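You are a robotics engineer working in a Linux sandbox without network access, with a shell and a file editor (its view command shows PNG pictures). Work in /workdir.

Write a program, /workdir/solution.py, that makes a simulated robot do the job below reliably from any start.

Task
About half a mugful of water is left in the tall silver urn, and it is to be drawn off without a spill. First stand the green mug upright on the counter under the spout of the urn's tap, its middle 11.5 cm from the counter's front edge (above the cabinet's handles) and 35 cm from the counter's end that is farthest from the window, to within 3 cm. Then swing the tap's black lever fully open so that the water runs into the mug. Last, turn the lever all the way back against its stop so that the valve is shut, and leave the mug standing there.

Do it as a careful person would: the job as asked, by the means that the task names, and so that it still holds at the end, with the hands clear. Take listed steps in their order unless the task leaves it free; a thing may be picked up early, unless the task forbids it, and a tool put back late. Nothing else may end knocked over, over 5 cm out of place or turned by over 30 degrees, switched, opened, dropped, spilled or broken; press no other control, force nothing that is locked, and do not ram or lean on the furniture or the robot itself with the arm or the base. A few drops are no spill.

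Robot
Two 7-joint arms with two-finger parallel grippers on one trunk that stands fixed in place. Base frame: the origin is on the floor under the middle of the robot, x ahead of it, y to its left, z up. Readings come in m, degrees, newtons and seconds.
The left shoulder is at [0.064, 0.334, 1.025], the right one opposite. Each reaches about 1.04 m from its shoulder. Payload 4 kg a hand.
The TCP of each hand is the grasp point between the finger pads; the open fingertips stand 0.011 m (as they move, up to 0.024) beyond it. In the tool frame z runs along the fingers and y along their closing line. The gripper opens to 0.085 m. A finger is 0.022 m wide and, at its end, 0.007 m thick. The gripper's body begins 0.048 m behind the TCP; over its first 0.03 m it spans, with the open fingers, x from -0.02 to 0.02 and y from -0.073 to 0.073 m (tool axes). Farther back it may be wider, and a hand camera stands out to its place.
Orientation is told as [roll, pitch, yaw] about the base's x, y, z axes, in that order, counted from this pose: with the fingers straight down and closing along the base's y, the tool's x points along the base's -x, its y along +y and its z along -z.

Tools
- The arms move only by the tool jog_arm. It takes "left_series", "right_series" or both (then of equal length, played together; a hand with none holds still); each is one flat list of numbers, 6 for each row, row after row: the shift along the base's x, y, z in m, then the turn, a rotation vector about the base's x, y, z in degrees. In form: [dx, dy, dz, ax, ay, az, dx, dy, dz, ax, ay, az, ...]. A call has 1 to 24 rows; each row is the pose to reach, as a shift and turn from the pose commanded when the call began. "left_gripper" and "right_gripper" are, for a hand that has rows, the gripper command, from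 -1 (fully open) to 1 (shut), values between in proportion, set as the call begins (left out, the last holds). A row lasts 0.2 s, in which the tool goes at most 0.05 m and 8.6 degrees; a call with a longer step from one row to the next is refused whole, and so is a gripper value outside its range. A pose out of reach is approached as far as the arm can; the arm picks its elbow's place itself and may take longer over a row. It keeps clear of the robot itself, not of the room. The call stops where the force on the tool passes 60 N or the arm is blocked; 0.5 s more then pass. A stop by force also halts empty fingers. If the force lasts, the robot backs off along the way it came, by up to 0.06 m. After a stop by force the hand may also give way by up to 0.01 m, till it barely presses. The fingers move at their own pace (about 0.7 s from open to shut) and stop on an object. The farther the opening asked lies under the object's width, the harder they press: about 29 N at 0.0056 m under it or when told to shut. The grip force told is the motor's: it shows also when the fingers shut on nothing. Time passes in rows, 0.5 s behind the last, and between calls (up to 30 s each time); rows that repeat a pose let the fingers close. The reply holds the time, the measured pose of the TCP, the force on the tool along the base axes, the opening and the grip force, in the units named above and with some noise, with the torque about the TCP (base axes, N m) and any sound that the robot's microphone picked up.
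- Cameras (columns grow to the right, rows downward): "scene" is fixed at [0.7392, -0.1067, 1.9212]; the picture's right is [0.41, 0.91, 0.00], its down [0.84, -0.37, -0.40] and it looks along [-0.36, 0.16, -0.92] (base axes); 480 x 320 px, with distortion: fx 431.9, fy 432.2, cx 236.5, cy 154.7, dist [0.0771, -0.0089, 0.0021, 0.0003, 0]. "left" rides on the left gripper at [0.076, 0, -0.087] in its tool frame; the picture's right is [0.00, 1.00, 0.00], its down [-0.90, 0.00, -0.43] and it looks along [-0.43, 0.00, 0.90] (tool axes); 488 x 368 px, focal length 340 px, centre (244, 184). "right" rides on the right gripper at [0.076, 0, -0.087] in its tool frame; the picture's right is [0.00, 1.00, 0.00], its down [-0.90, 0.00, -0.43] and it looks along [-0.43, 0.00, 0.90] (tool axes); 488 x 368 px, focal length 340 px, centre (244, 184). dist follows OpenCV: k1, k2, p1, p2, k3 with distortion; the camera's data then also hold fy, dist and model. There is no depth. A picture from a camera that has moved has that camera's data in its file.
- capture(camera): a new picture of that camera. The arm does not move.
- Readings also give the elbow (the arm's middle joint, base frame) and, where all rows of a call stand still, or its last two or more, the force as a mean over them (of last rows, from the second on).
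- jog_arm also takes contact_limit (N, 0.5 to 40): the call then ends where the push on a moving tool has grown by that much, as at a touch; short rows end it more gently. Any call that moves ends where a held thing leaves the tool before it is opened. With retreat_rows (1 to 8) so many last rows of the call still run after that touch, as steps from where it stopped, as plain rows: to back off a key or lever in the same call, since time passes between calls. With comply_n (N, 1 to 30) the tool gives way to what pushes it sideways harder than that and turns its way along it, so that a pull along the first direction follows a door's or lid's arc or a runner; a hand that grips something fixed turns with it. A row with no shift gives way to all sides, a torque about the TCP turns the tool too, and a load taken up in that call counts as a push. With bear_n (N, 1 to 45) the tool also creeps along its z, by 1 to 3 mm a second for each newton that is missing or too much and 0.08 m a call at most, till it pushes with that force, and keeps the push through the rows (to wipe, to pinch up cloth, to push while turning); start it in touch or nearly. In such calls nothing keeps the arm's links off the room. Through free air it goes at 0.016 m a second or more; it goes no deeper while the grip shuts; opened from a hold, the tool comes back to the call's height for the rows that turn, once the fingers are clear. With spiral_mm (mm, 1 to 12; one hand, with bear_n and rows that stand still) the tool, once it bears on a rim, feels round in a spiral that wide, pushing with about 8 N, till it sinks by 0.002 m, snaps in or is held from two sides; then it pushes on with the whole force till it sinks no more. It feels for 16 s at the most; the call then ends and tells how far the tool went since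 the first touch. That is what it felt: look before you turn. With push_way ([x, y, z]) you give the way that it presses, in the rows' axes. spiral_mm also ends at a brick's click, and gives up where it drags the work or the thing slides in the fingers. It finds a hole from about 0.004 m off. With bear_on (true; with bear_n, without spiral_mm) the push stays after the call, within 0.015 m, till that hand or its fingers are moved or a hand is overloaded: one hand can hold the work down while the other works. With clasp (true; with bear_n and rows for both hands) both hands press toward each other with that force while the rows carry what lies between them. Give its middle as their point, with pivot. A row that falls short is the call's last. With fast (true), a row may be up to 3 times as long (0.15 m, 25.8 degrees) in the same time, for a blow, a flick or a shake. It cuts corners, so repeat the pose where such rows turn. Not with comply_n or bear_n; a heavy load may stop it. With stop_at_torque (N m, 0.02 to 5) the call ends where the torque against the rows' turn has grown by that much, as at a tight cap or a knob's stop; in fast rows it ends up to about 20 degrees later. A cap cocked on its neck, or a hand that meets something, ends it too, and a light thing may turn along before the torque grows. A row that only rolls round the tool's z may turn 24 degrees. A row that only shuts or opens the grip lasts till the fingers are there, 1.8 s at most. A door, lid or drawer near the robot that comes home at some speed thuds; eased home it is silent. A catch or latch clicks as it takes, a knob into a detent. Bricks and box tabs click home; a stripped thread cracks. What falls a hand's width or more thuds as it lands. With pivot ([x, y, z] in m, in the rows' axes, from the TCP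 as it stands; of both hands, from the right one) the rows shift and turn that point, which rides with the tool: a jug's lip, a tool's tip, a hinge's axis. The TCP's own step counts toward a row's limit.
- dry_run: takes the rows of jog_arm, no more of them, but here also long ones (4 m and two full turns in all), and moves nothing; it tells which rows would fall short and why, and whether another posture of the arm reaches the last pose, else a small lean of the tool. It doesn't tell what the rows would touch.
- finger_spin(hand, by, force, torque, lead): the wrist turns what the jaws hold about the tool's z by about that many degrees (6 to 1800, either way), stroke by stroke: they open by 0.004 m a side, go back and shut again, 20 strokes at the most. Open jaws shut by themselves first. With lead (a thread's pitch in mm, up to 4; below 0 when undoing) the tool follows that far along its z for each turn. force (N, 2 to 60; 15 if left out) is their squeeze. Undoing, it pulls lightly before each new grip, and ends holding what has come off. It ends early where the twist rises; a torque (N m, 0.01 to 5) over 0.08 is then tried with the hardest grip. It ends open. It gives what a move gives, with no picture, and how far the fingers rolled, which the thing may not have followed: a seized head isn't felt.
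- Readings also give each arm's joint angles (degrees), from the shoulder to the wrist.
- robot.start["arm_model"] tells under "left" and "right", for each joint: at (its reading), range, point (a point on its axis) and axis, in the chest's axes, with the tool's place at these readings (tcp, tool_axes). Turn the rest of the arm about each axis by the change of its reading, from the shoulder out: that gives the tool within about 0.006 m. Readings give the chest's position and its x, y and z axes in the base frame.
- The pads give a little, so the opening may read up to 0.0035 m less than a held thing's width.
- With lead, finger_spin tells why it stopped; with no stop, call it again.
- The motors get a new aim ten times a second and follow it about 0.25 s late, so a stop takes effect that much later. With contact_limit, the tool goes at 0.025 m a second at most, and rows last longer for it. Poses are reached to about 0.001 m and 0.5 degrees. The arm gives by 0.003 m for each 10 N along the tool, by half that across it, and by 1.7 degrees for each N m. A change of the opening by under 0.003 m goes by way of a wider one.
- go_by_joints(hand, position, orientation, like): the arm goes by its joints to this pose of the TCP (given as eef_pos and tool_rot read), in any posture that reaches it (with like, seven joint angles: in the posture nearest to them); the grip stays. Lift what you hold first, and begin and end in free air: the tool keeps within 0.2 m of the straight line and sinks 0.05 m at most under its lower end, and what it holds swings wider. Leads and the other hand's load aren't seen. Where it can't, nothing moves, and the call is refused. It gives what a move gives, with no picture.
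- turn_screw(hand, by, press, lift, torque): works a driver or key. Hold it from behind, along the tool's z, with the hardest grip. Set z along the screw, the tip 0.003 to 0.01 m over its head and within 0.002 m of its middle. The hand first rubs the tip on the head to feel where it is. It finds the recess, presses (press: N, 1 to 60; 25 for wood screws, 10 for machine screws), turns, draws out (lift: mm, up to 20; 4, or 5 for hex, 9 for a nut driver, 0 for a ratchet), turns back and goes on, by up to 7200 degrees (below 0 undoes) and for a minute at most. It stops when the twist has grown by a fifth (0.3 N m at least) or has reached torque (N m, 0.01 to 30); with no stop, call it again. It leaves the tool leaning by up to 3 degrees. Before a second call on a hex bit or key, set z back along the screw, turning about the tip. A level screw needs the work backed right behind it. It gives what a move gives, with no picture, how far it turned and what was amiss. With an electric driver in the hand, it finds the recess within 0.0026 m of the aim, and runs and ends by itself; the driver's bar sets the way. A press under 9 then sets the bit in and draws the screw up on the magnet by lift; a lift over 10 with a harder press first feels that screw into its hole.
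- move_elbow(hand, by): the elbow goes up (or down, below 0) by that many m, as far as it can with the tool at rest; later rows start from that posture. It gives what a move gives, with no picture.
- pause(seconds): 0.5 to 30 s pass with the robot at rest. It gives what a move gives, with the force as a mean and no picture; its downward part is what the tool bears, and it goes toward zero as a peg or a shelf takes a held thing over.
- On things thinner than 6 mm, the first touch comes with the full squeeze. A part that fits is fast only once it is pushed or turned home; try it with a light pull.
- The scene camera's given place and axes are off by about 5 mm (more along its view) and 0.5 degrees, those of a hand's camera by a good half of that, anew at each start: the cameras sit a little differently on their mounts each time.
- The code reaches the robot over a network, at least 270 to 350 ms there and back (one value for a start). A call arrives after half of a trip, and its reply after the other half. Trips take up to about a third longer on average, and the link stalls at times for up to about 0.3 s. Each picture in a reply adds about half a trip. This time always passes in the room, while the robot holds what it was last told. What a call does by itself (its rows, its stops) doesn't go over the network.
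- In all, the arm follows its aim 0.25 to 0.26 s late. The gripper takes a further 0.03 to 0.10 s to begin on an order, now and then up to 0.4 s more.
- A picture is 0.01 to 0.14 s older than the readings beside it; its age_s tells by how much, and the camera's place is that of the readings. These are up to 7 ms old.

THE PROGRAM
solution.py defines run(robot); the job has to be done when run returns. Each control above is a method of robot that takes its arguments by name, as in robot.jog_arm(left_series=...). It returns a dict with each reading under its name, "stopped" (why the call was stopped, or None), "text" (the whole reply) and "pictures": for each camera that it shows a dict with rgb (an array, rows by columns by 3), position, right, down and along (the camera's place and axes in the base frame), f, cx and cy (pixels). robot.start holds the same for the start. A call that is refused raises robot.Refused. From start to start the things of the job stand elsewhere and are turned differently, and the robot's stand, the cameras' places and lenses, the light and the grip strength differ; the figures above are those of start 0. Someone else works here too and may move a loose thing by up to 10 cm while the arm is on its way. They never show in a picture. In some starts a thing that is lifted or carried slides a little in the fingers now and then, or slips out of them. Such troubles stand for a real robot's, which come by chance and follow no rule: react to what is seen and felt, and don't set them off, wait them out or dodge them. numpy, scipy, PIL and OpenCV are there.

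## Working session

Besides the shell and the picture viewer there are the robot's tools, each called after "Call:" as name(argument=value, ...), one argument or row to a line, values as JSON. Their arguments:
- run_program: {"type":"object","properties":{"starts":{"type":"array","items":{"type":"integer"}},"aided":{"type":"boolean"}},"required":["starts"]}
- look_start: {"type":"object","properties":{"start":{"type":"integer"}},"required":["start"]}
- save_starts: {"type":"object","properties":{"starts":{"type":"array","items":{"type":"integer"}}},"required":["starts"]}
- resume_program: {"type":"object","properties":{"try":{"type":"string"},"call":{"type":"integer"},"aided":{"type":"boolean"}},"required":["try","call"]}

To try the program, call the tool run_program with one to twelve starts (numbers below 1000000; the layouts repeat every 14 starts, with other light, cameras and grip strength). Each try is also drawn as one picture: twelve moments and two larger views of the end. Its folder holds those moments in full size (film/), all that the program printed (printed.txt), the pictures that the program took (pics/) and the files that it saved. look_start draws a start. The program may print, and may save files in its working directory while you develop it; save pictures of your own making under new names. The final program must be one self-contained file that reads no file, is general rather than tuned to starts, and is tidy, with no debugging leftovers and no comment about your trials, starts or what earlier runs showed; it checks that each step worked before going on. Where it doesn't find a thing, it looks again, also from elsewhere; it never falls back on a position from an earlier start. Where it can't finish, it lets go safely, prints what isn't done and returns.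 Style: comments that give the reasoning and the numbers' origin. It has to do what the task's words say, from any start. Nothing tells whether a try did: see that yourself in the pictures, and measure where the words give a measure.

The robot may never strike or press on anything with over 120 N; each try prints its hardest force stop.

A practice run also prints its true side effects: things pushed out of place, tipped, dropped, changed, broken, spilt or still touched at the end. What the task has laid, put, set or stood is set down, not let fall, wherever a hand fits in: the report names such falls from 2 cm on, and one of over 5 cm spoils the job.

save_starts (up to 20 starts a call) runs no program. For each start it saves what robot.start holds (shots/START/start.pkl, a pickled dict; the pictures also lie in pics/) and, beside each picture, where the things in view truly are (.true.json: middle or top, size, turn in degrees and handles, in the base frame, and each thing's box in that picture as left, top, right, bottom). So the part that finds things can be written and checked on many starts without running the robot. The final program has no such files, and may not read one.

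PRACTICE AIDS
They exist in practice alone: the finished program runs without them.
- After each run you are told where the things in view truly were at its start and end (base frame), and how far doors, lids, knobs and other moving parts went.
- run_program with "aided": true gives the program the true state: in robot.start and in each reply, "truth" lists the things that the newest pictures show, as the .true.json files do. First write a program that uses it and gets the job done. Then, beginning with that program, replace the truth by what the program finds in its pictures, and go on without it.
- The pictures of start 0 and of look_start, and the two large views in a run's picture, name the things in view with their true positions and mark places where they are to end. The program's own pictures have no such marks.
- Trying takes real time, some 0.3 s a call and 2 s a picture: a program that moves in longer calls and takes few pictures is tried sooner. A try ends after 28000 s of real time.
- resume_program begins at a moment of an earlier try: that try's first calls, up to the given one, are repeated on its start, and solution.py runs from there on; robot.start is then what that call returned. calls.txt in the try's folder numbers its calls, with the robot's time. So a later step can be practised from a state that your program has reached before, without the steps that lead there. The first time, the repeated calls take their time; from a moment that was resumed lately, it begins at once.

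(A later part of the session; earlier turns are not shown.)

View /workdir/v/m0.png

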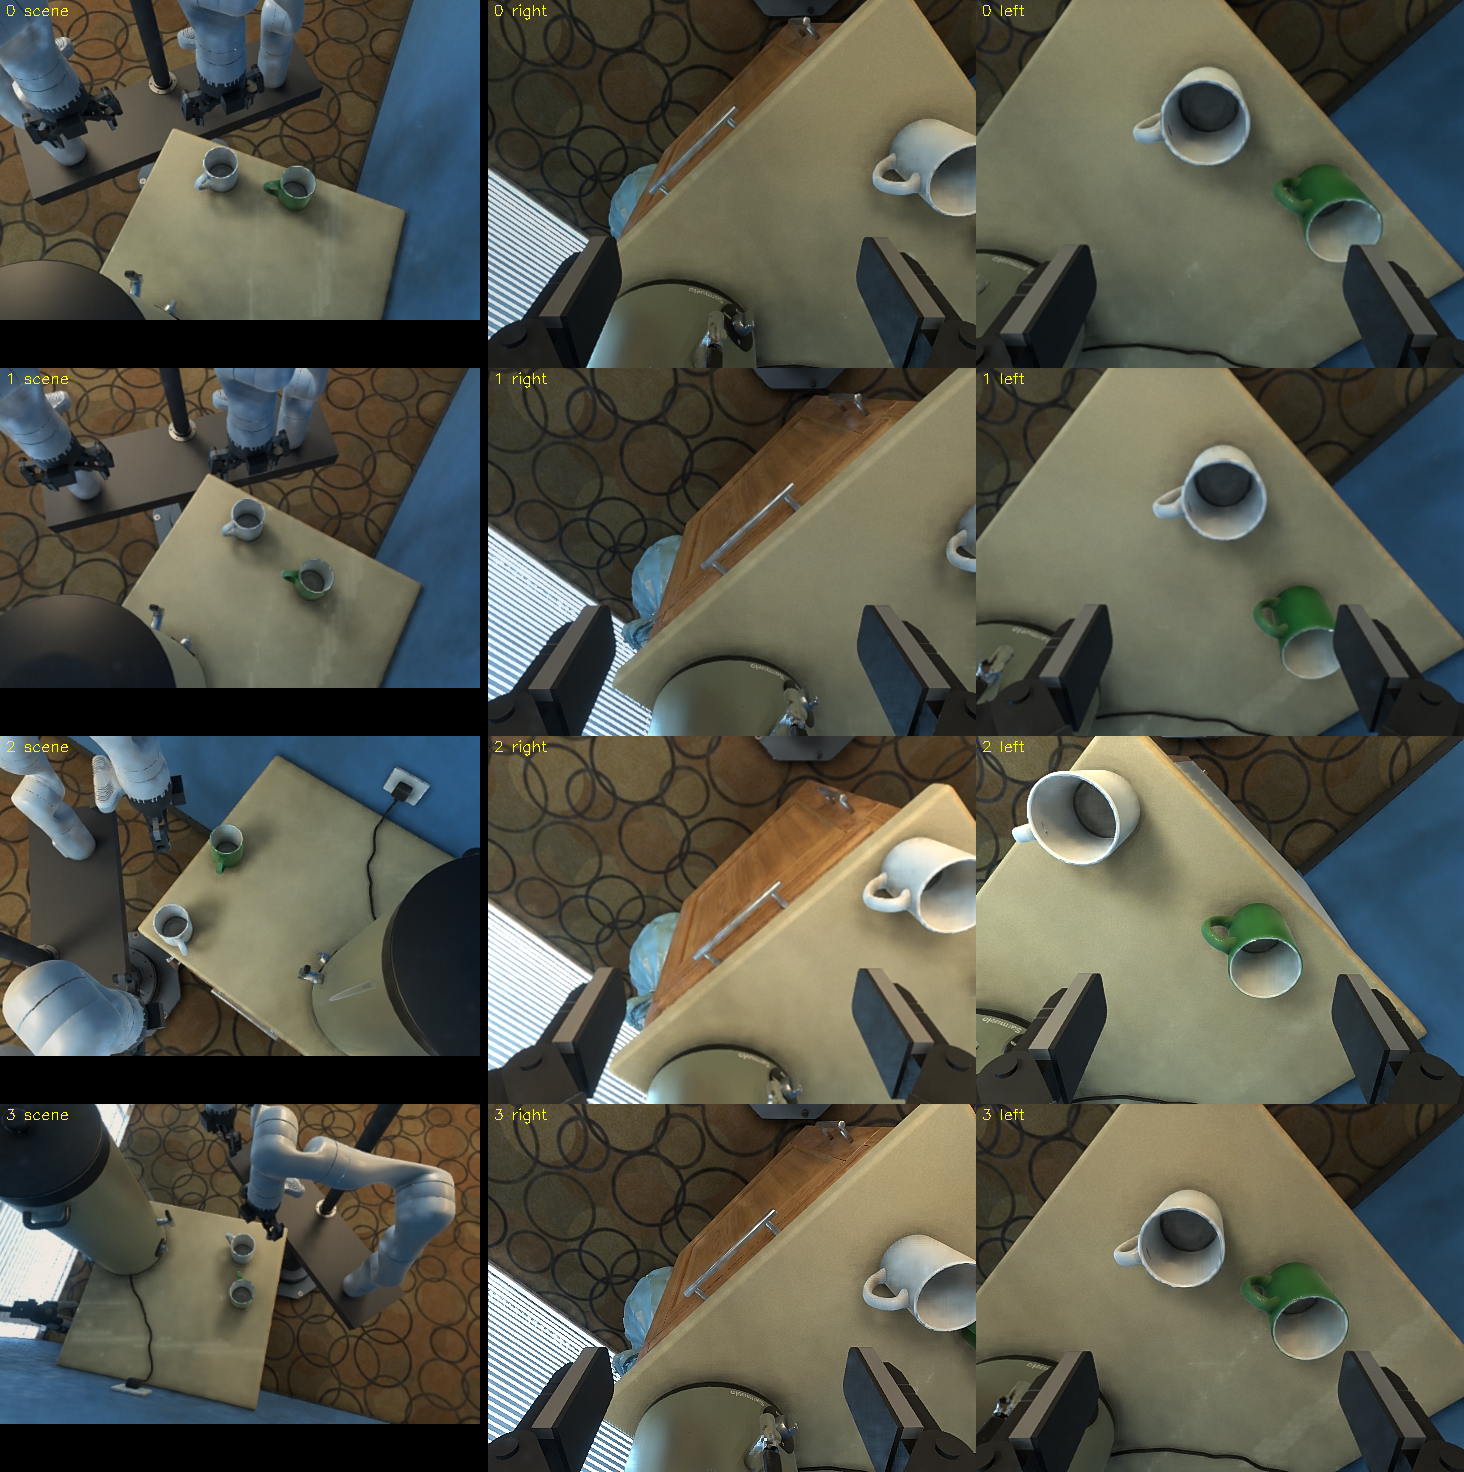

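View /workdir/v/m1.png

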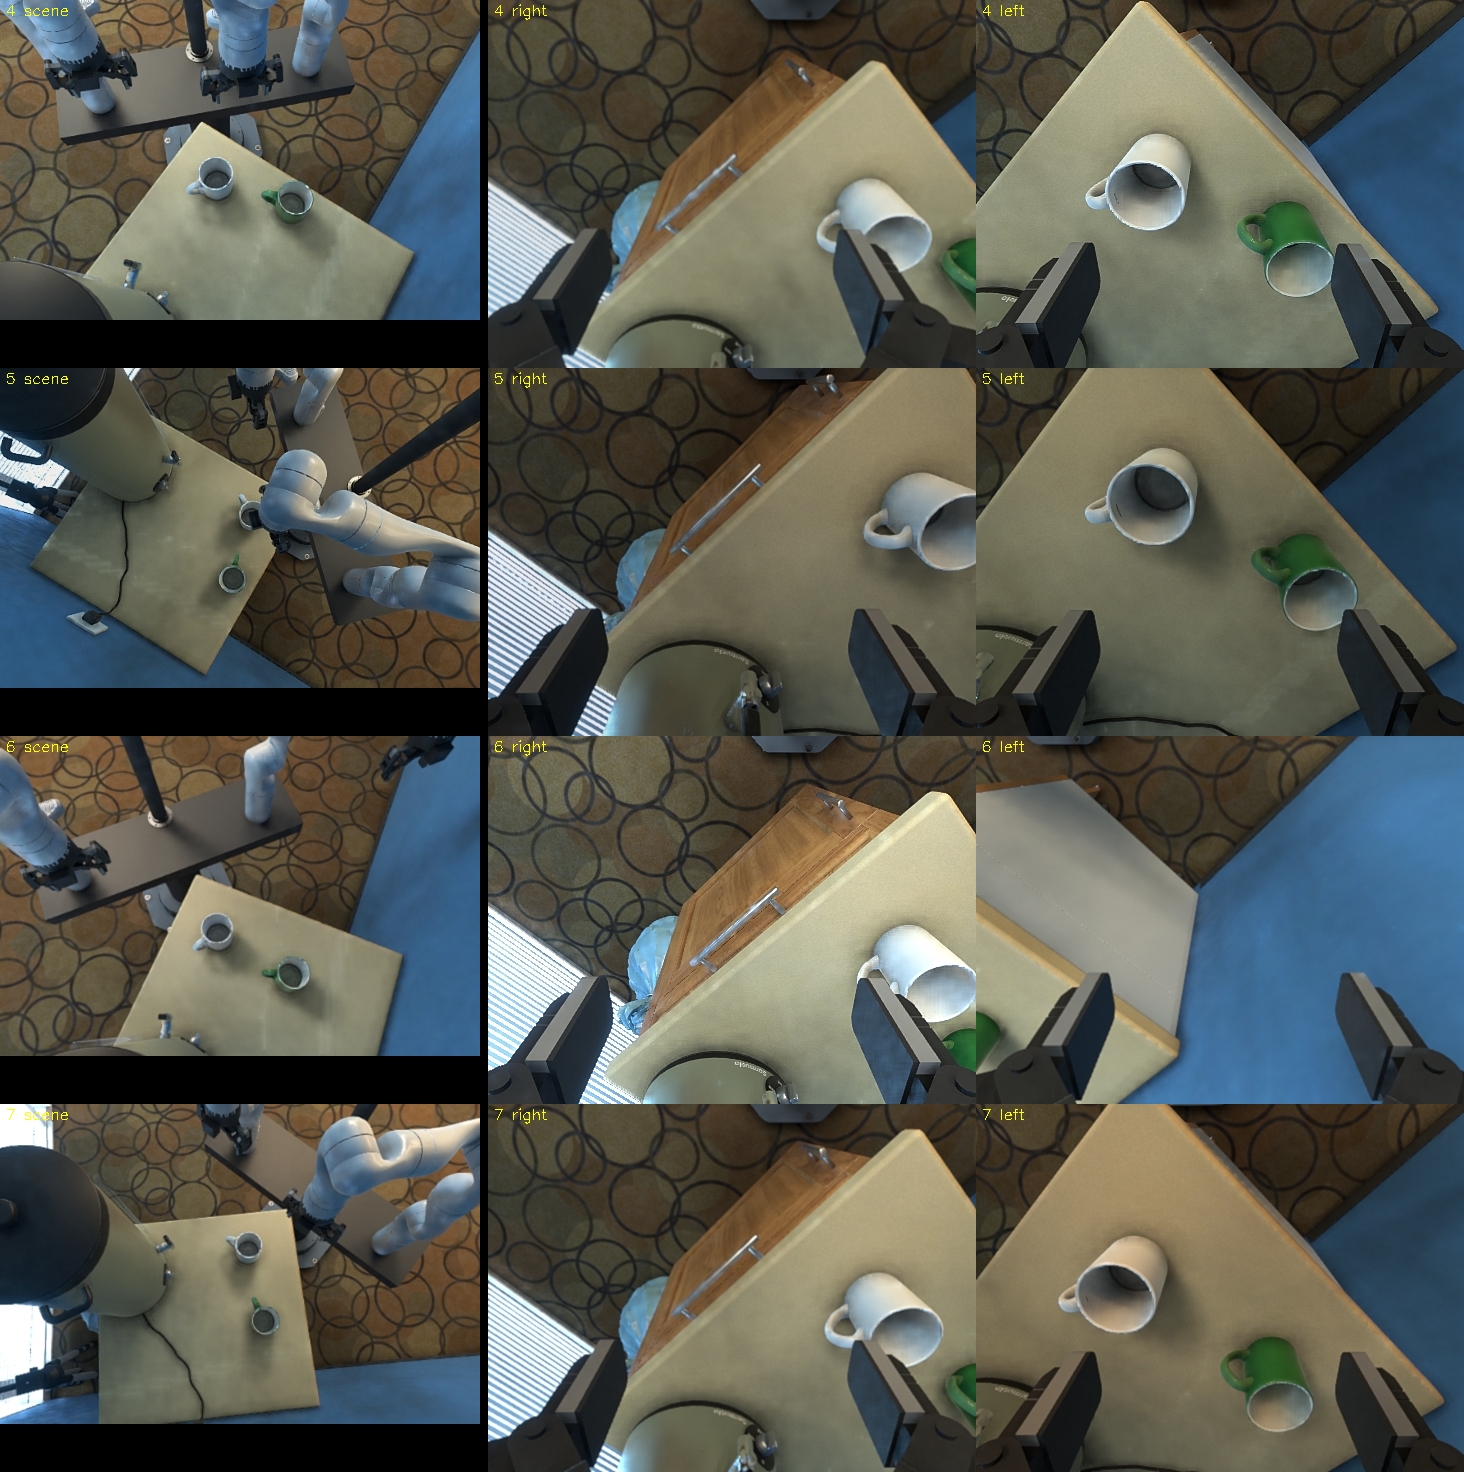

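View /workdir/v/m2.png

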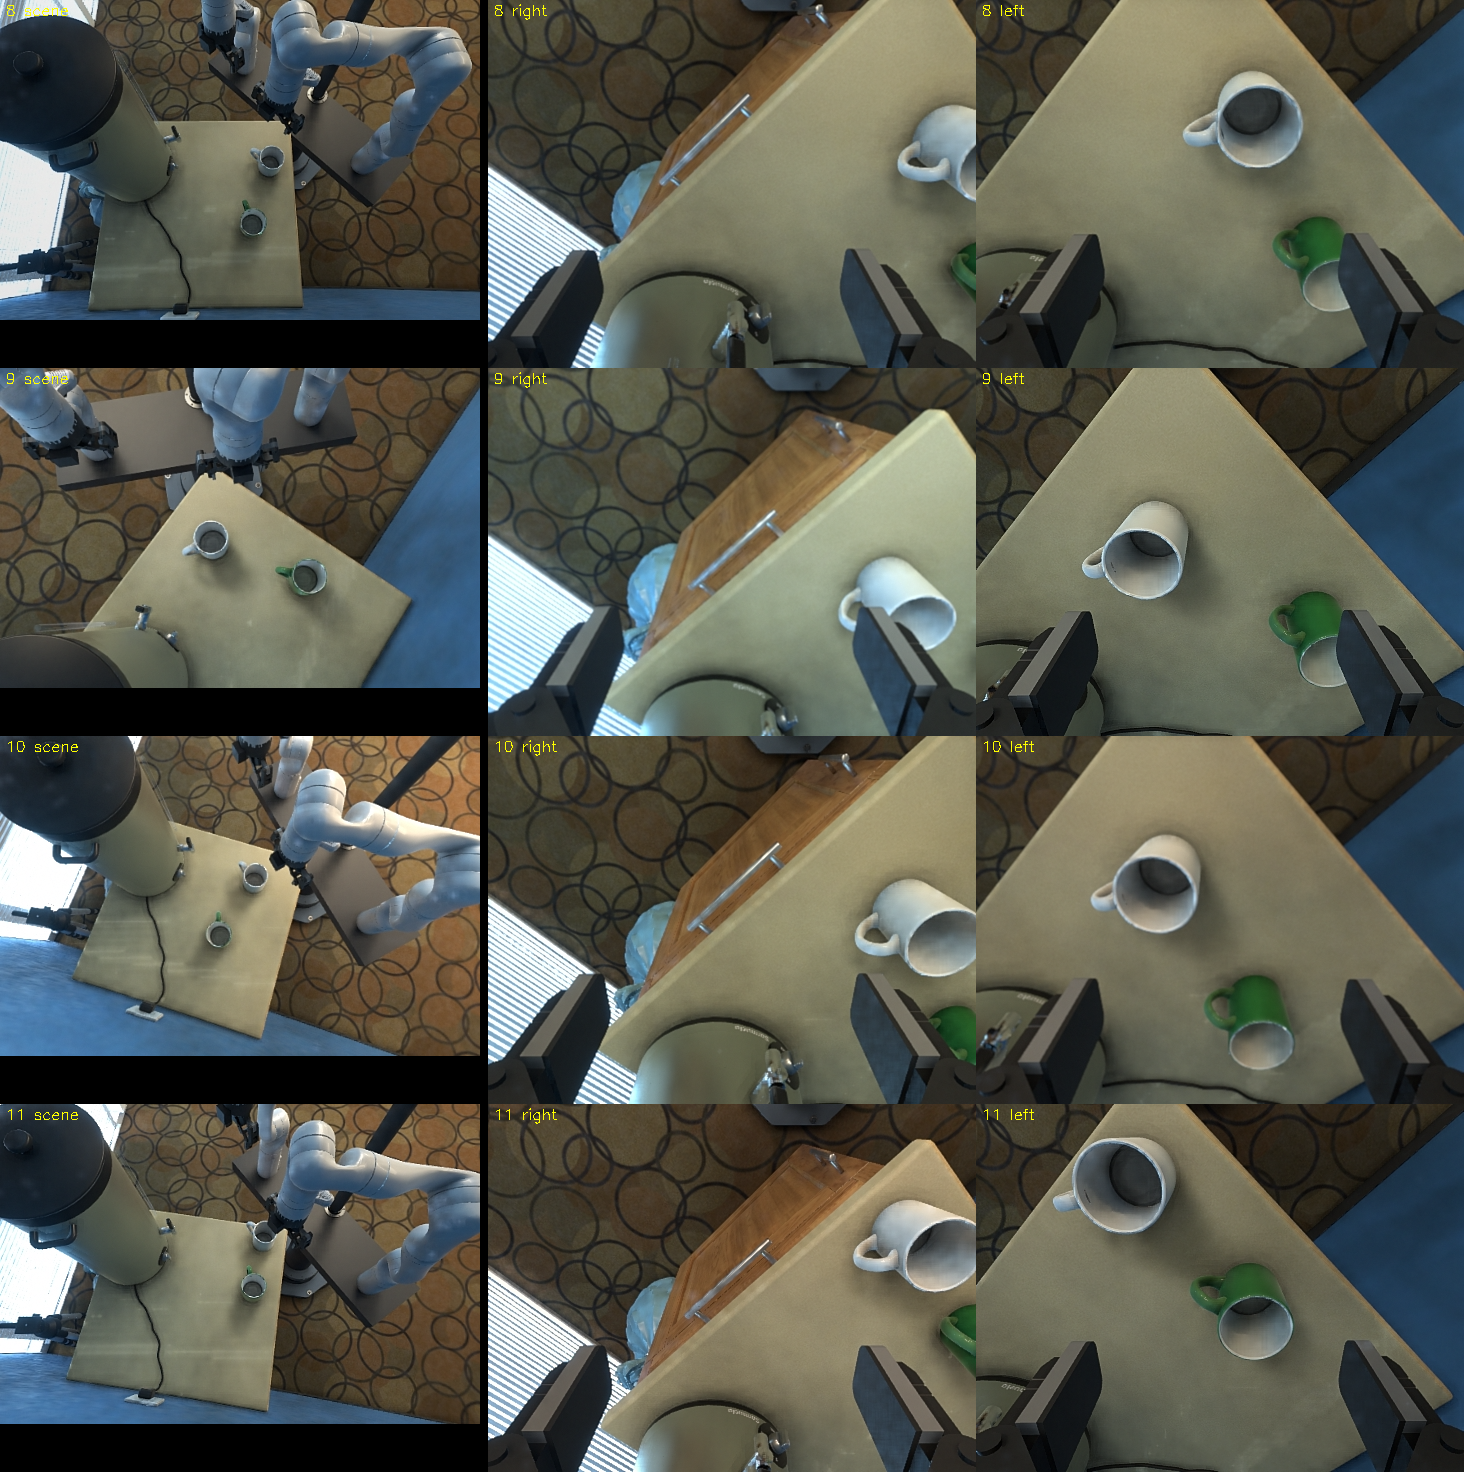

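View /workdir/v/m3.png

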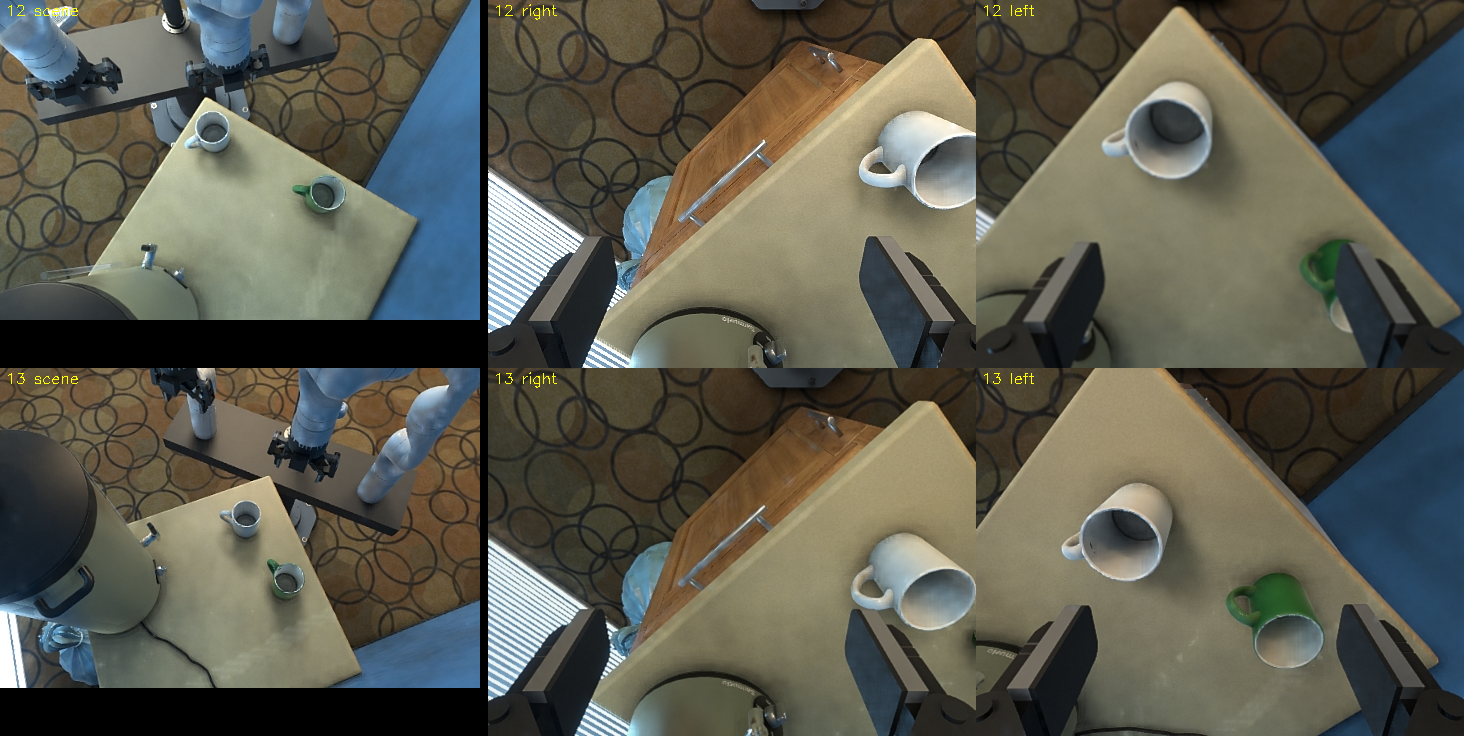

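```bash
cd /workdir; cat > lib0.py <<'E'
import numpy as np, cv2, pickle
from scipy.spatial.transform import Rotation as Rot
DOWN=np.diag([-1.,1,-1])
def tool_R(rep,h): return Rot.from_euler('xyz',rep[h+'_tool_rot'],degrees=True).as_matrix()@DOWN
def euler(R): return Rot.from_matrix(R@DOWN).as_euler('xyz',degrees=True)
def orient(az,tilt,top=False):
    # fingers point along azimuth az, tilt from straight down; top: camera on the upper side
    R=Rot.from_euler('z',az,degrees=True).as_matrix()@Rot.from_euler('y',-tilt,degrees=True).as_matrix()@DOWN
    return R@np.diag([-1,-1,1.]) if top else R
class Arm:
    def __init__(s,robot,h):
        s.r=robot;s.h=h;s.rep=robot.start
    @property
    def p(s): return np.array(s.rep[s.h+'_eef_pos'])
    @property
    def R(s): return tool_R(s.rep,s.h)
    def move(s,p=None,R=None,step=0.04,astep=8,grip=None,hold=1,**kw):
        p=s.p if p is None else np.array(p); R=s.R if R is None else R
        while True:
            d=p-s.p; rv=Rot.from_matrix(R@s.R.T).as_rotvec(degrees=True)
            n=max(1,int(np.ceil(max(np.linalg.norm(d)/step,np.linalg.norm(rv)/astep))))
            m=min(n,24-hold)
            rows=[np.r_[d,rv]*(i+1)/n for i in range(m)]; rows+=[rows[-1]]*hold
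            a={s.h+'_series':[float(x) for x in np.ravel(rows)]}
            if grip is not None: a[s.h+'_gripper']=grip
            s.rep=s.r.jog_arm(**a,**kw)
            print(s.h,'move',np.round(p,4),'->',s.p,'rot err',np.round(np.degrees(Rot.from_matrix(R@s.R.T).magnitude()),1),'F',s.rep[s.h+'_force'],'gap',s.rep[s.h+'_finger_gap'],'J',s.rep[s.h+'_joint angles'],'elbow',s.rep[s.h+'_elbow'],s.rep['stopped'],list(s.rep.get('pictures',{})))
            if m==n or s.rep['stopped']: return s.rep
    def shot(s,name,cam=None):
        rep=s.r.capture(camera=cam or s.h)
        pickle.dump(dict(rep),open(name+'.pkl','wb'))
        return rep
E
cat lib0.py > solution.py; cat >> solution.py <<'E'
def run(robot):
    T={t['name']:t for t in robot.start['truth']}
    piv=np.array(T['urn tap lever']['pivot'])
    r=Arm(robot,'right'); l=Arm(robot,'left')
    def view(a,az,tilt,dist,tgt):
        R=orient(az,tilt)
        along=R@np.array([-.431,0,.902]); cam=tgt-along*dist
        a.move(cam-R@np.array([.076,0,-.087]),R)
    l.move([0.35,0.25,1.25])
    view(r,-25,20,0.25,piv); rep=r.shot('a'); print(rep['text'])
    print(robot.dry_run(right_series=[0,0,0.05,0,0,0]))
    view(r,-25,40,0.22,piv); r.shot('b')
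    view(r,10,40,0.22,piv); r.shot('c')
    view(r,45,40,0.22,piv); r.shot('d')
    view(r,65,50,0.22,piv); r.shot('e')
    r.shot('s','scene')
    print(r.rep['text'])
E
```

```text
(no output)
```

Call:
run_program(
  starts=[0],
  aided=true,
)

```text
start 0: the program ran to its end; ended at 15 s after 13 calls; force stops 0; side effects: none; picture: runs/002_start0/film.png
truly, at the start (base frame, m): mug middle [0.487, 0.146, 0.972], turned -115.0 degrees; tea counter top [0.53, 0.035, 0.925], turned -135.0 degrees; urn tap lever middle [0.554, -0.225, 1.098], turned to 0.0 degrees (shut 0.0, open 60.0); mug middle [0.386, 0.005, 0.972], turned -75.0 degrees; urn heat dial middle [0.62, -0.19, 0.976], turned to 180.0 degrees (shut 180.0, open 0.0); urn middle [0.681, -0.284, 1.2], turned -115.0 degrees
truly, at the end (base frame, m): mug middle [0.487, 0.146, 0.972], turned -115.0 degrees; tea counter top [0.53, 0.035, 0.925], turned -135.0 degrees; urn tap lever middle [0.554, -0.225, 1.098], turned to 0.0 degrees (shut 0.0, open 60.0); urn middle [0.681, -0.284, 1.2], turned -115.0 degrees; urn heat dial middle [0.62, -0.19, 0.976], turned to 180.0 degrees (shut 180.0, open 0.0); mug middle [0.386, 0.005, 0.972], turned -75.0 degrees; urn lid middle [0.704, -0.295, 1.492], turned -115.0 degrees
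truly, parts that move: urn tap lever turns from 0 (shut) to 60 (open) degrees: 0 at the start, 0 to 0 on the way, 0 at the end; urn heat dial turns from 180 (shut) to 0 (open) degrees: 180 at the start, 180 to 180 on the way, 180 at the end; wooden cabinet drawer slides from 0 (shut) to 475 (open) mm: 0 at the start, 0 to 0 on the way, 0 at the end
.0, 'shut_open': [0.0, 60.0]}, {'name': 'urn heat dial', 'centre': [0.62, -0.19, 0.976], 'handles': [[0.621, -0.192, 0.976]], 'moves': 'turns', 'axis': [-0.62, 0.78, 0.0], 'pivot': [0.626, -0.198, 0.976], 'now': 180.0, 'shut_open': [180.0, 0.0]}, {'name': 'urn', 'centre': [0.681, -0.284, 1.2], 'size': [0.331, 0.299, 0.551], 'yaw': -115.0, 'tilt': 0, 'foot_top_z': [0.925, 1.476], 'handles': [[0.639, -0.435, 1.421], [0.769, -0.156, 1.421]]}, {'name': 'mug', 'centre': [0.386, 0.005, 0.972], 'size': [0.116, 0.078, 0.095], 'yaw': -75.0, 'tilt': 0, 'foot_top_z': [0.925, 1.02], 'handles': [[0.4, -0.046, 0.98]]}, {'name': 'urn lid', 'centre': [0.704, -0.295, 1.492], 'size': [0.256, 0.256, 0.057], 'yaw': -115.0, 'tilt': 0, 'foot_top_z': [1.463, 1.521], 'handles': [[0.704, -0.295, 1.513]]}], 'pictures': {}}
right move [ 0.476  -0.1886  1.1463] -> [ 0.4769 -0.1883  1.1466] rot err 0.3 F [1.3, 0.0, 0.8] gap 0.0854 J [59.8, 2.1, 17.2, 99.3, 39.6, 66.9, 100.5] elbow [0.0711, -0.3215, 1.4443] None []
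right move [ 0.4693 -0.2399  1.1463] -> [ 0.4695 -0.2413  1.1452] rot err 0.2 F [0.4, -0.6, 0.1] gap 0.0854 J [68.8, -18.7, 37.9, 113.0, 32.7, 46.7, 146.1] elbow [0.0194, -0.4563, 1.4255] None []
right move [ 0.4932 -0.2858  1.1463] -> [ 0.4935 -0.2858  1.1461] rot err 0.2 F [0.3, -0.2, 0.3] gap 0.0854 J [106.6, -54.8, 54.0, 102.9, 47.8, 69.7, 175.4] elbow [0.1663, -0.6554, 1.2724] None []
right move [ 0.5128 -0.3133  1.1302] -> [ 0.5086 -0.3104  1.1322] rot err 2.6 F [-0.4, 0.7, -0.3] gap 0.0854 J [141.2, -89.5, 12.7, 96.0, 76.4, 117.4, 175.3] elbow [0.3916, -0.5882, 1.0301] None []
clock: 14.2
left_eef_pos: [0.3497, 0.249, 1.2515]
left_tool_rot: [0.0, 0.0, 0.0]
left_force: [0.5, -0.2, 1.0]
left_torque: [0.0, 0.01, -0.01]
left_finger_gap: 0.0853
left_gripper_force: 0.0
left_joint angles: [21.8, 0.9, 6.6, 67.6, -0.1, 111.5, 164.8]
left_elbow: [0.07, 0.3325, 1.4464]
right_eef_pos: [0.5086, -0.3104, 1.1322]
right_tool_rot: [0.6, -48.9, 62.2]
right_force: [-0.4, 0.7, -0.3]
right_torque: [0.01, 0.0, -0.02]
right_finger_gap: 0.0854
right_gripper_force: 0.0
right_joint angles: [141.2, -89.5, 12.7, 96.0, 76.4, 117.4, 175.3]
right_elbow: [0.3916, -0.5882, 1.0301]
right hand out of reach, approached as far as the arm can: row 3 (row 3: joint 6, 7 at its end (1 is at the shoulder); short by 0.005 m and 2.0 degrees)
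right joints allow a turn about the tool's z of: [360.0, 0.0]
chest position: [-0.0001, 0.0, 1.0248]
chest axes: [[1.0, 0.0001, 0.0], [-0.0001, 1.0, 0.0], [0.0, 0.0, 1.0]]
```

```bash
cd /workdir; ls -R runs/002_start0 | head -60; cat runs/002_start0/calls.txt | cut -c1-200; cut -c1-300 runs/002_start0/printed.txt | head -40; cat > mt.py <<'E'
import sys,cv2,numpy as np
# montage: out ncols scale files...
out,nc,sc=sys.argv[1],int(sys.argv[2]),float(sys.argv[3]); ims=[]
for f in sys.argv[4:]:
    r=cv2.imread(f); im=np.zeros((368,488,3),np.uint8)
    if r.shape[1]>488 or r.shape[0]>368:
        k=min(488/r.shape[1],368/r.shape[0]); r=cv2.resize(r,None,fx=k,fy=k,interpolation=cv2.INTER_AREA)
    im[:r.shape[0],:r.shape[1]]=r[:368,:488]
    im=cv2.resize(im,None,fx=sc,fy=sc,interpolation=cv2.INTER_CUBIC if sc>=1 else cv2.INTER_AREA)
    cv2.putText(im,f[-34:],(3,12),0,0.4,(0,255,255),1); ims.append(im)
while len(ims)%nc: ims.append(ims[0]*0)
cv2.imwrite(out,np.vstack([np.hstack(ims[i:i+nc]) for i in range(0,len(ims),nc)]))
E
python3 mt.py v/a.png 3 1.2 runs/002_start0/pics/*.png
```

```text
runs/002_start0:
a.pkl
b.pkl
c.pkl
calls.txt
d.pkl
e.pkl
film
film.png
pics
printed.txt
s.pkl
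solution.py

runs/002_start0/film:
00_0s.png
01_0s.png
02_7s.png
03_7s.png
04_7s.png
05_12s.png
06_12s.png
07_15s.png
08_15s.png
09_15s.png
10_15s.png
11_15s.png

runs/002_start0/pics:
000_left.json
000_left.png
000_right.json
000_right.png
000_scene.json
000_scene.png
003_right.json
003_right.png
007_right.json
007_right.png
009_right.json
009_right.png
011_right.json
011_right.png
014_right.json
014_right.png
015_scene.json
015_scene.png
1 2.1 s jog_arm
2 4.2 s jog_arm
3 4.5 s capture
4 5.0 s dry_run
5 6.6 s jog_arm
6 7.0 s capture
7 9.2 s jog_arm
8 9.6 s capture
9 11.8 s jog_arm
10 12.2 s capture
11 14.2 s jog_arm
12 14.6 s capture
13 15.0 s capture
left move [0.35 0.25 1.25] -> [0.3496 0.2492 1.2515] rot err 0.1 F [-0.7, -0.6, -0.3] gap 0.0853 J [21.7, 0.9, 6.6, 67.6, -0.2, 111.5, 164.8] elbow [0.07, 0.3325, 1.4464] None []
right move [ 0.484  -0.1924  1.1923] -> [ 0.4838 -0.1916  1.1929] rot err 0.1 F [-0.9, -0.2, 0.4] gap 0.0854 J [48.2, 8.7, 23.9, 74.0, 11.8, 85.1, 130.3] elbow [0.1089, -0.2836, 1.44] None []
taken
{'stopped': None, 'text': 'every row is in reach', 'every row is in reach': '', 'truth': [{'name': 'mug', 'centre': [0.487, 0.146, 0.972], 'size': [0.116, 0.078, 0.095], 'yaw': -115.0, 'tilt': 0, 'foot_top_z': [0.925, 1.02], 'handles': [[0.464, 0.097, 0.98]]}, {'name': 'tea counter', 'top': [0.53, 0
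right move [ 0.476  -0.1886  1.1463] -> [ 0.4769 -0.1883  1.1466] rot err 0.3 F [1.3, 0.0, 0.8] gap 0.0854 J [59.8, 2.1, 17.2, 99.3, 39.6, 66.9, 100.5] elbow [0.0711, -0.3215, 1.4443] None []
right move [ 0.4693 -0.2399  1.1463] -> [ 0.4695 -0.2413  1.1452] rot err 0.2 F [0.4, -0.6, 0.1] gap 0.0854 J [68.8, -18.7, 37.9, 113.0, 32.7, 46.7, 146.1] elbow [0.0194, -0.4563, 1.4255] None []
right move [ 0.4932 -0.2858  1.1463] -> [ 0.4935 -0.2858  1.1461] rot err 0.2 F [0.3, -0.2, 0.3] gap 0.0854 J [106.6, -54.8, 54.0, 102.9, 47.8, 69.7, 175.4] elbow [0.1663, -0.6554, 1.2724] None []
right move [ 0.5128 -0.3133  1.1302] -> [ 0.5086 -0.3104  1.1322] rot err 2.6 F [-0.4, 0.7, -0.3] gap 0.0854 J [141.2, -89.5, 12.7, 96.0, 76.4, 117.4, 175.3] elbow [0.3916, -0.5882, 1.0301] None []
clock: 14.2
left_eef_pos: [0.3497, 0.249, 1.2515]
left_tool_rot: [0.0, 0.0, 0.0]
left_force: [0.5, -0.2, 1.0]
left_torque: [0.0, 0.01, -0.01]
left_finger_gap: 0.0853
left_gripper_force: 0.0
left_joint angles: [21.8, 0.9, 6.6, 67.6, -0.1, 111.5, 164.8]
left_elbow: [0.07, 0.3325, 1.4464]
right_eef_pos: [0.5086, -0.3104, 1.1322]
right_tool_rot: [0.6, -48.9, 62.2]
right_force: [-0.4, 0.7, -0.3]
right_torque: [0.01, 0.0, -0.02]
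right_finger_gap: 0.0854
right_gripper_force: 0.0
right_joint angles: [141.2, -89.5, 12.7, 96.0, 76.4, 117.4, 175.3]
right_elbow: [0.3916, -0.5882, 1.0301]
right hand out of reach, approached as far as the arm can: row 3 (row 3: joint 6, 7 at its end (1 is at the shoulder); short by 0.005 m and 2.0 degrees)
right joints allow a turn about the tool's z of: [360.0, 0.0]
chest position: [-0.0001, 0.0, 1.0248]
chest axes: [[1.0, 0.0001, 0.0], [-0.0001, 1.0, 0.0], [0.0, 0.0, 1.0]]
```

View /workdir/v/a.png

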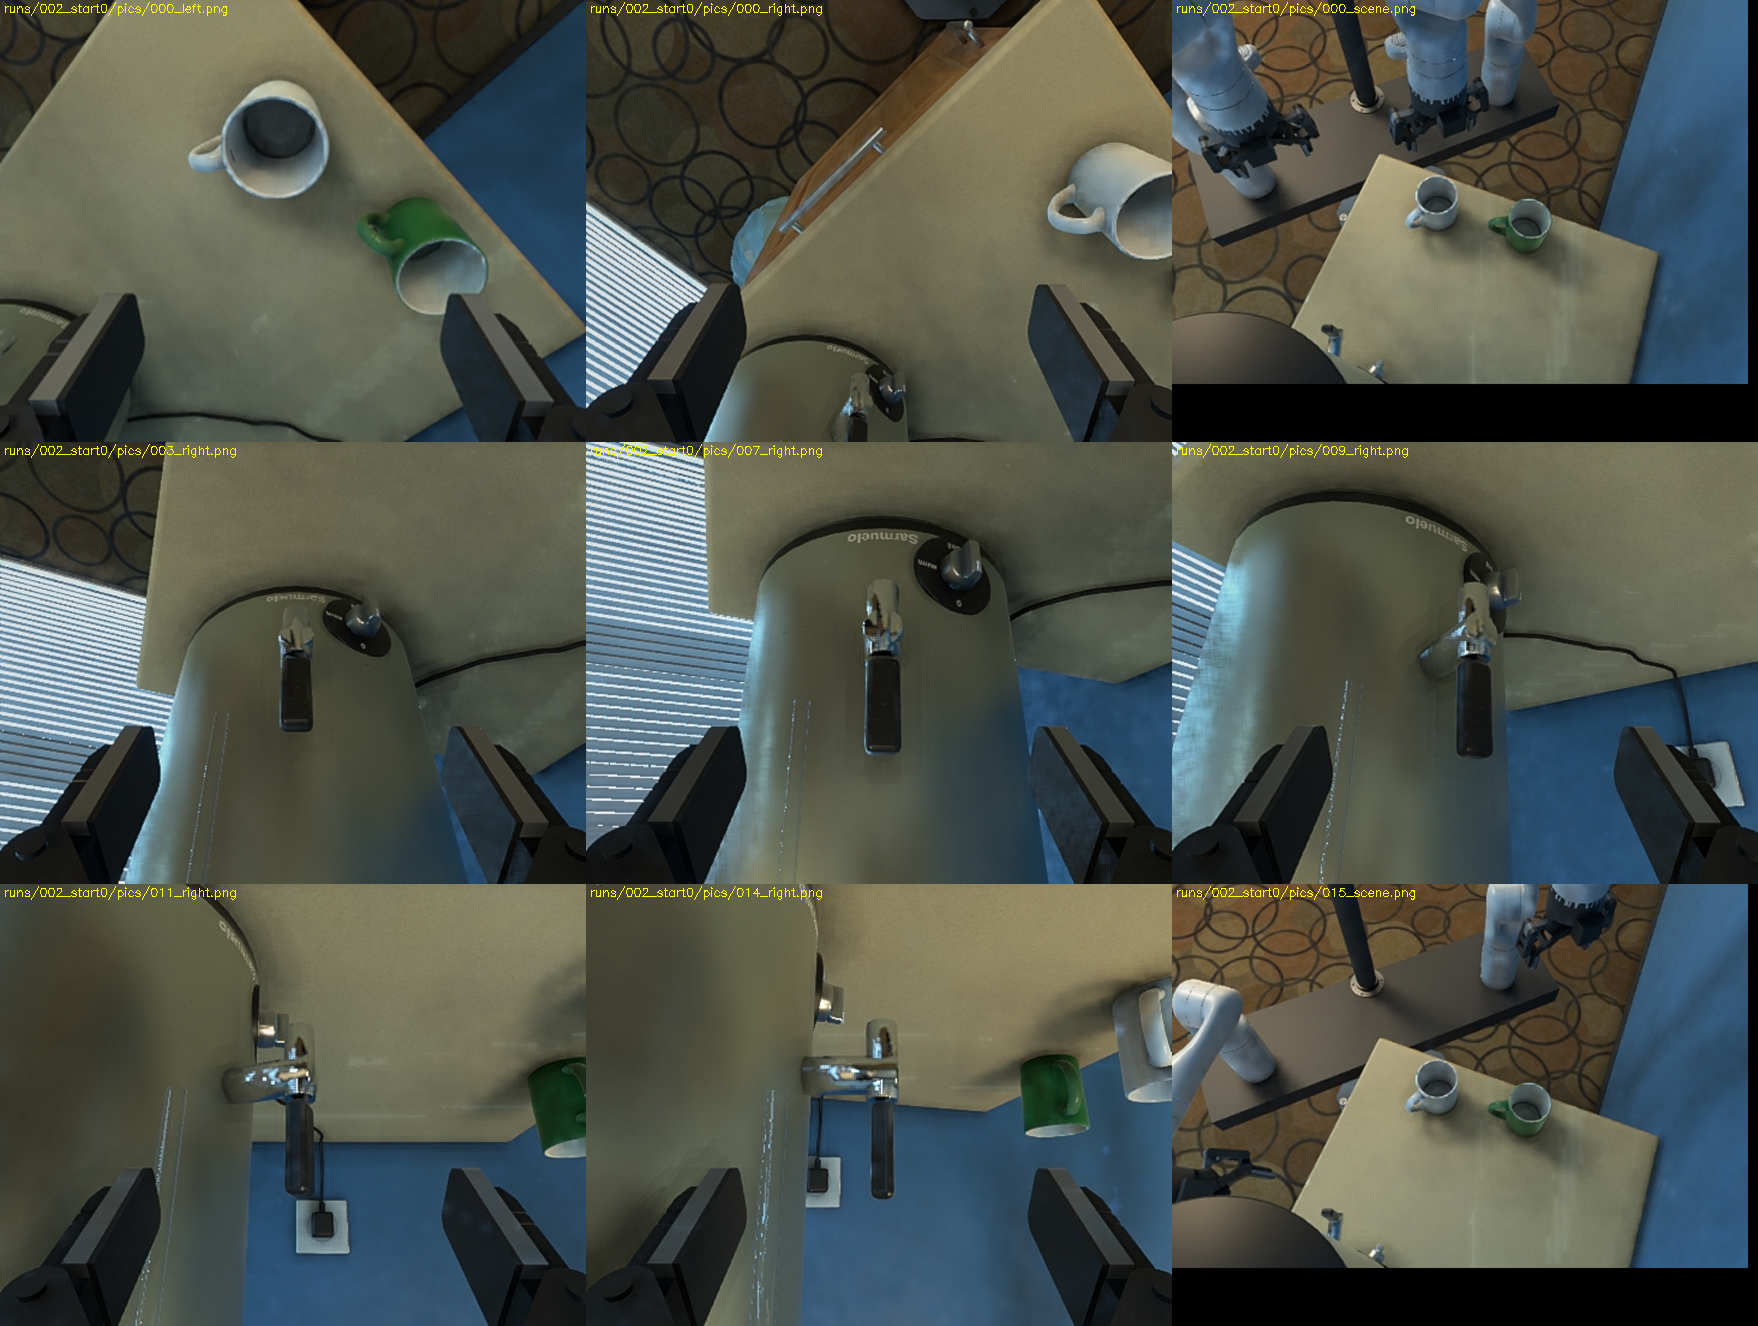

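View /workdir/runs/002_start0/film.png

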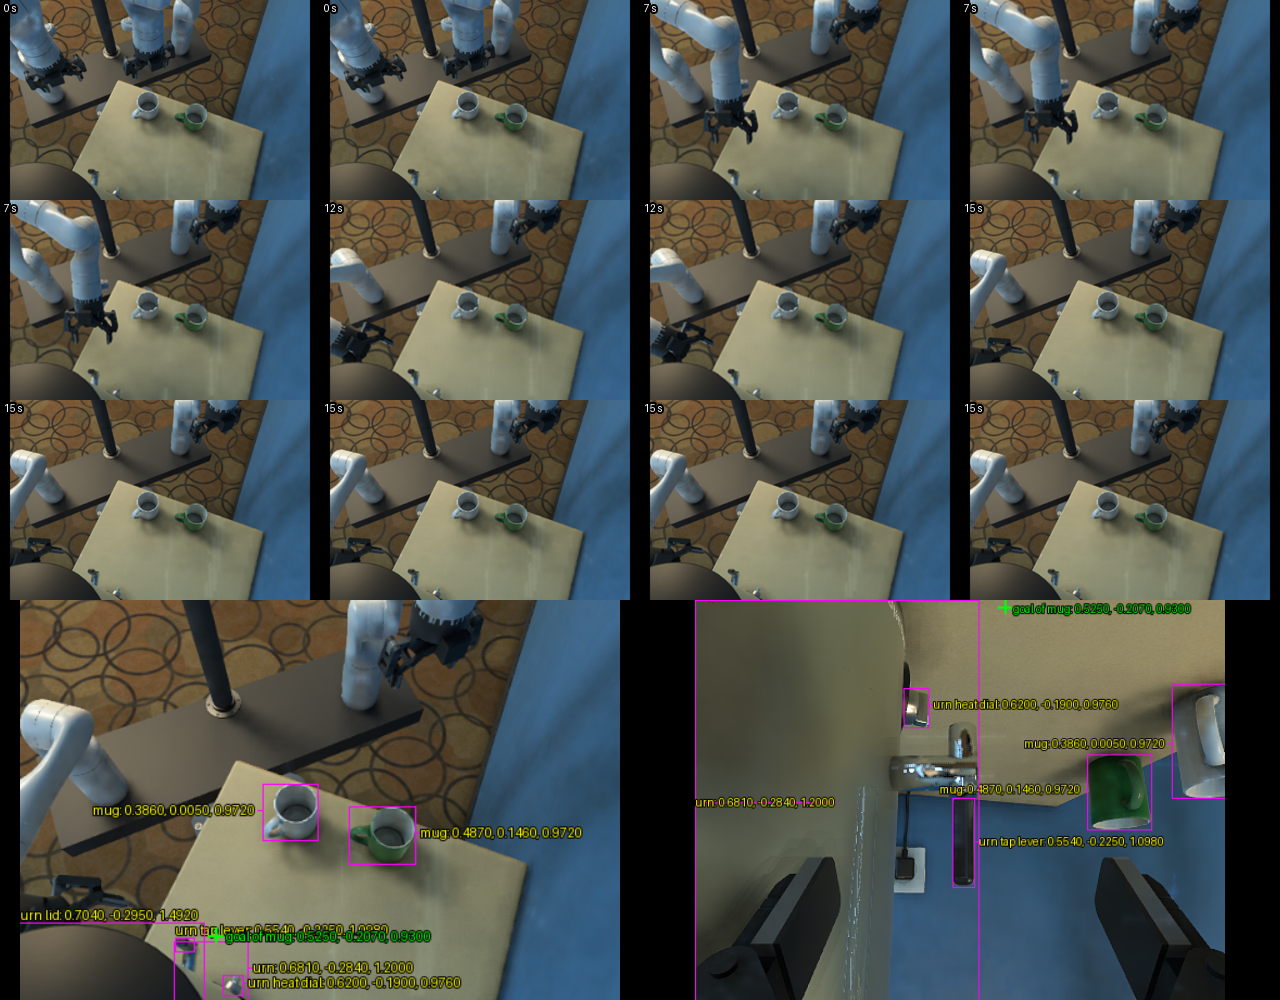

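```bash
cd /workdir; cat > geo.py <<'E'
import numpy as np,cv2,pickle,json
def project(pic,P):
    P=np.asarray(P,float); d=P-np.array(pic['position'])
    x=d@np.array(pic['right']); y=d@np.array(pic['down']); z=d@np.array(pic['along'])
    x=x/z;y=y/z
    if 'dist' in pic:
        k1,k2,p1,p2,k3=pic['dist']; r2=x*x+y*y; f=1+k1*r2+k2*r2*r2+k3*r2**3
        x,y=x*f+2*p1*x*y+p2*(r2+2*x*x), y*f+p1*(r2+2*y*y)+2*p2*x*y
    return np.stack([pic['f']*x+pic['cx'],pic.get('fy',pic['f'])*y+pic['cy']],-1)
def ortho(pic,o,a,b,na,nb,res):
    i,j=np.meshgrid(np.arange(na),np.arange(nb)); P=np.array(o)+i[...,None]*res*np.array(a)+j[...,None]*res*np.array(b)
    uv=project(pic,P).astype(np.float32)
    return cv2.remap(pic['rgb'],uv[...,0],uv[...,1],cv2.INTER_CUBIC)
E
cat > t.py <<'E'
from geo import *
piv=np.array([.554,-.225,1.073]); out=np.array([np.cos(np.radians(155)),np.sin(np.radians(155)),0]); side=np.array([-out[1],out[0],0])
ims=[]
for n,a in (('e',out),('b',side)):
    pic=pickle.load(open(f'runs/002_start0/{n}.pkl','rb'))['pictures']['right']
    im=ortho(pic,piv-0.06*a+[0,0,0.07],a,[0,0,-1],480,640,0.00025).copy()
    for k in range(0,640,40): cv2.line(im,(0,k),(15,k),(255,255,0)); cv2.putText(im,'%.3f'%(1.143-k*.00025),(18,k+4),0,.35,(255,255,0))
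    for k in range(0,480,40): cv2.line(im,(k,625),(k,640),(255,255,0)); cv2.putText(im,'%d'%(-60+k/4),(k-8,620),0,.35,(255,255,0))
    ims.append(im)
u=np.array([1,-1,0])/2**.5; v=np.array([1,1,0])/2**.5
c=np.array([.525,-.207,.925])-.35*u-.115*v; print(c)
d=pickle.load(open('shots/0/start.pkl','rb'))
o=[]
for n in ('right','left'):
    im=ortho(d['pictures'][n],c-.04*u-.04*v,v,u,400,640,0.001).copy()
    cv2.line(im,(40,0),(40,640),(255,0,0));cv2.line(im,(0,40),(400,40),(255,0,0)); o.append(im)
cv2.imwrite('v/a.png',np.hstack(ims+o)[:,:,::-1])
print((piv-c)@u,(piv-c)@v)
E
python3 t.py
```

```text
[ 0.19619535 -0.04082991  0.925     ]
0.3832340187157677 0.12277817459305204
```

View /workdir/v/a.png

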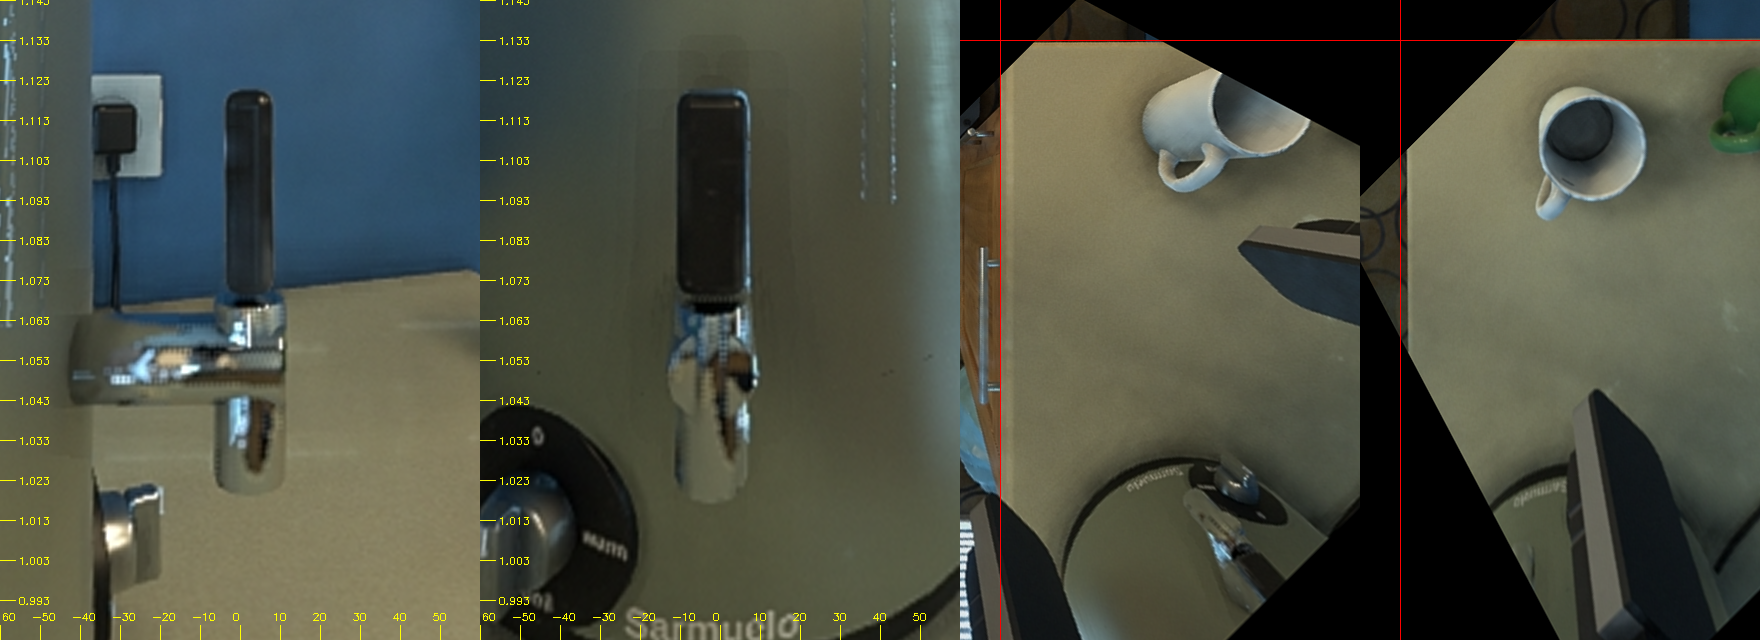

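```bash
cd /workdir; cat lib0.py > solution.py; cat >> solution.py <<'E'
def run(robot):
    T=[t for t in robot.start['truth'] if t['name']=='mug']; g=max(T,key=lambda t:t['centre'][1])
    hd=np.radians(g['yaw']); ax=np.array(g['centre'])-0.019*np.array([np.cos(hd),np.sin(hd),0]); ax[2]=1.005
    r=Arm(robot,'right'); l=Arm(robot,'left')
    l.move([0.35,0.25,1.25])
    r.move([0.35,-0.15,1.25],orient(-80,0)); r.move(None,orient(-160,0)); r.move(None,orient(0,0,True))
    # left looks at the right hand
    l.move([0.35,0.12,1.36],orient(-90,50)); l.shot('a')
    r.move(None,orient(-90,0,True)); l.shot('b')
    r.move(None,orient(0,0,True))
    l.move([0.35,0.30,1.3],orient(-60,0))
    for az in (30,65,0):
        R=orient(az,55,True)
        r.move(ax-0.12*R[:,2],R); r.shot('m%d'%az)
    R=orient(30,55,True); r.move(ax-0.12*R[:,2],R)
    r.move(ax-0.07*R[:,2],R); r.shot('n'); l.shot('o')
    r.move(ax,R,contact_limit=5); r.shot('p'); l.shot('q')
    r.move(grip=1,hold=5); r.shot('r')
    print(r.rep['text'])
E
```

```text
(no output)
```

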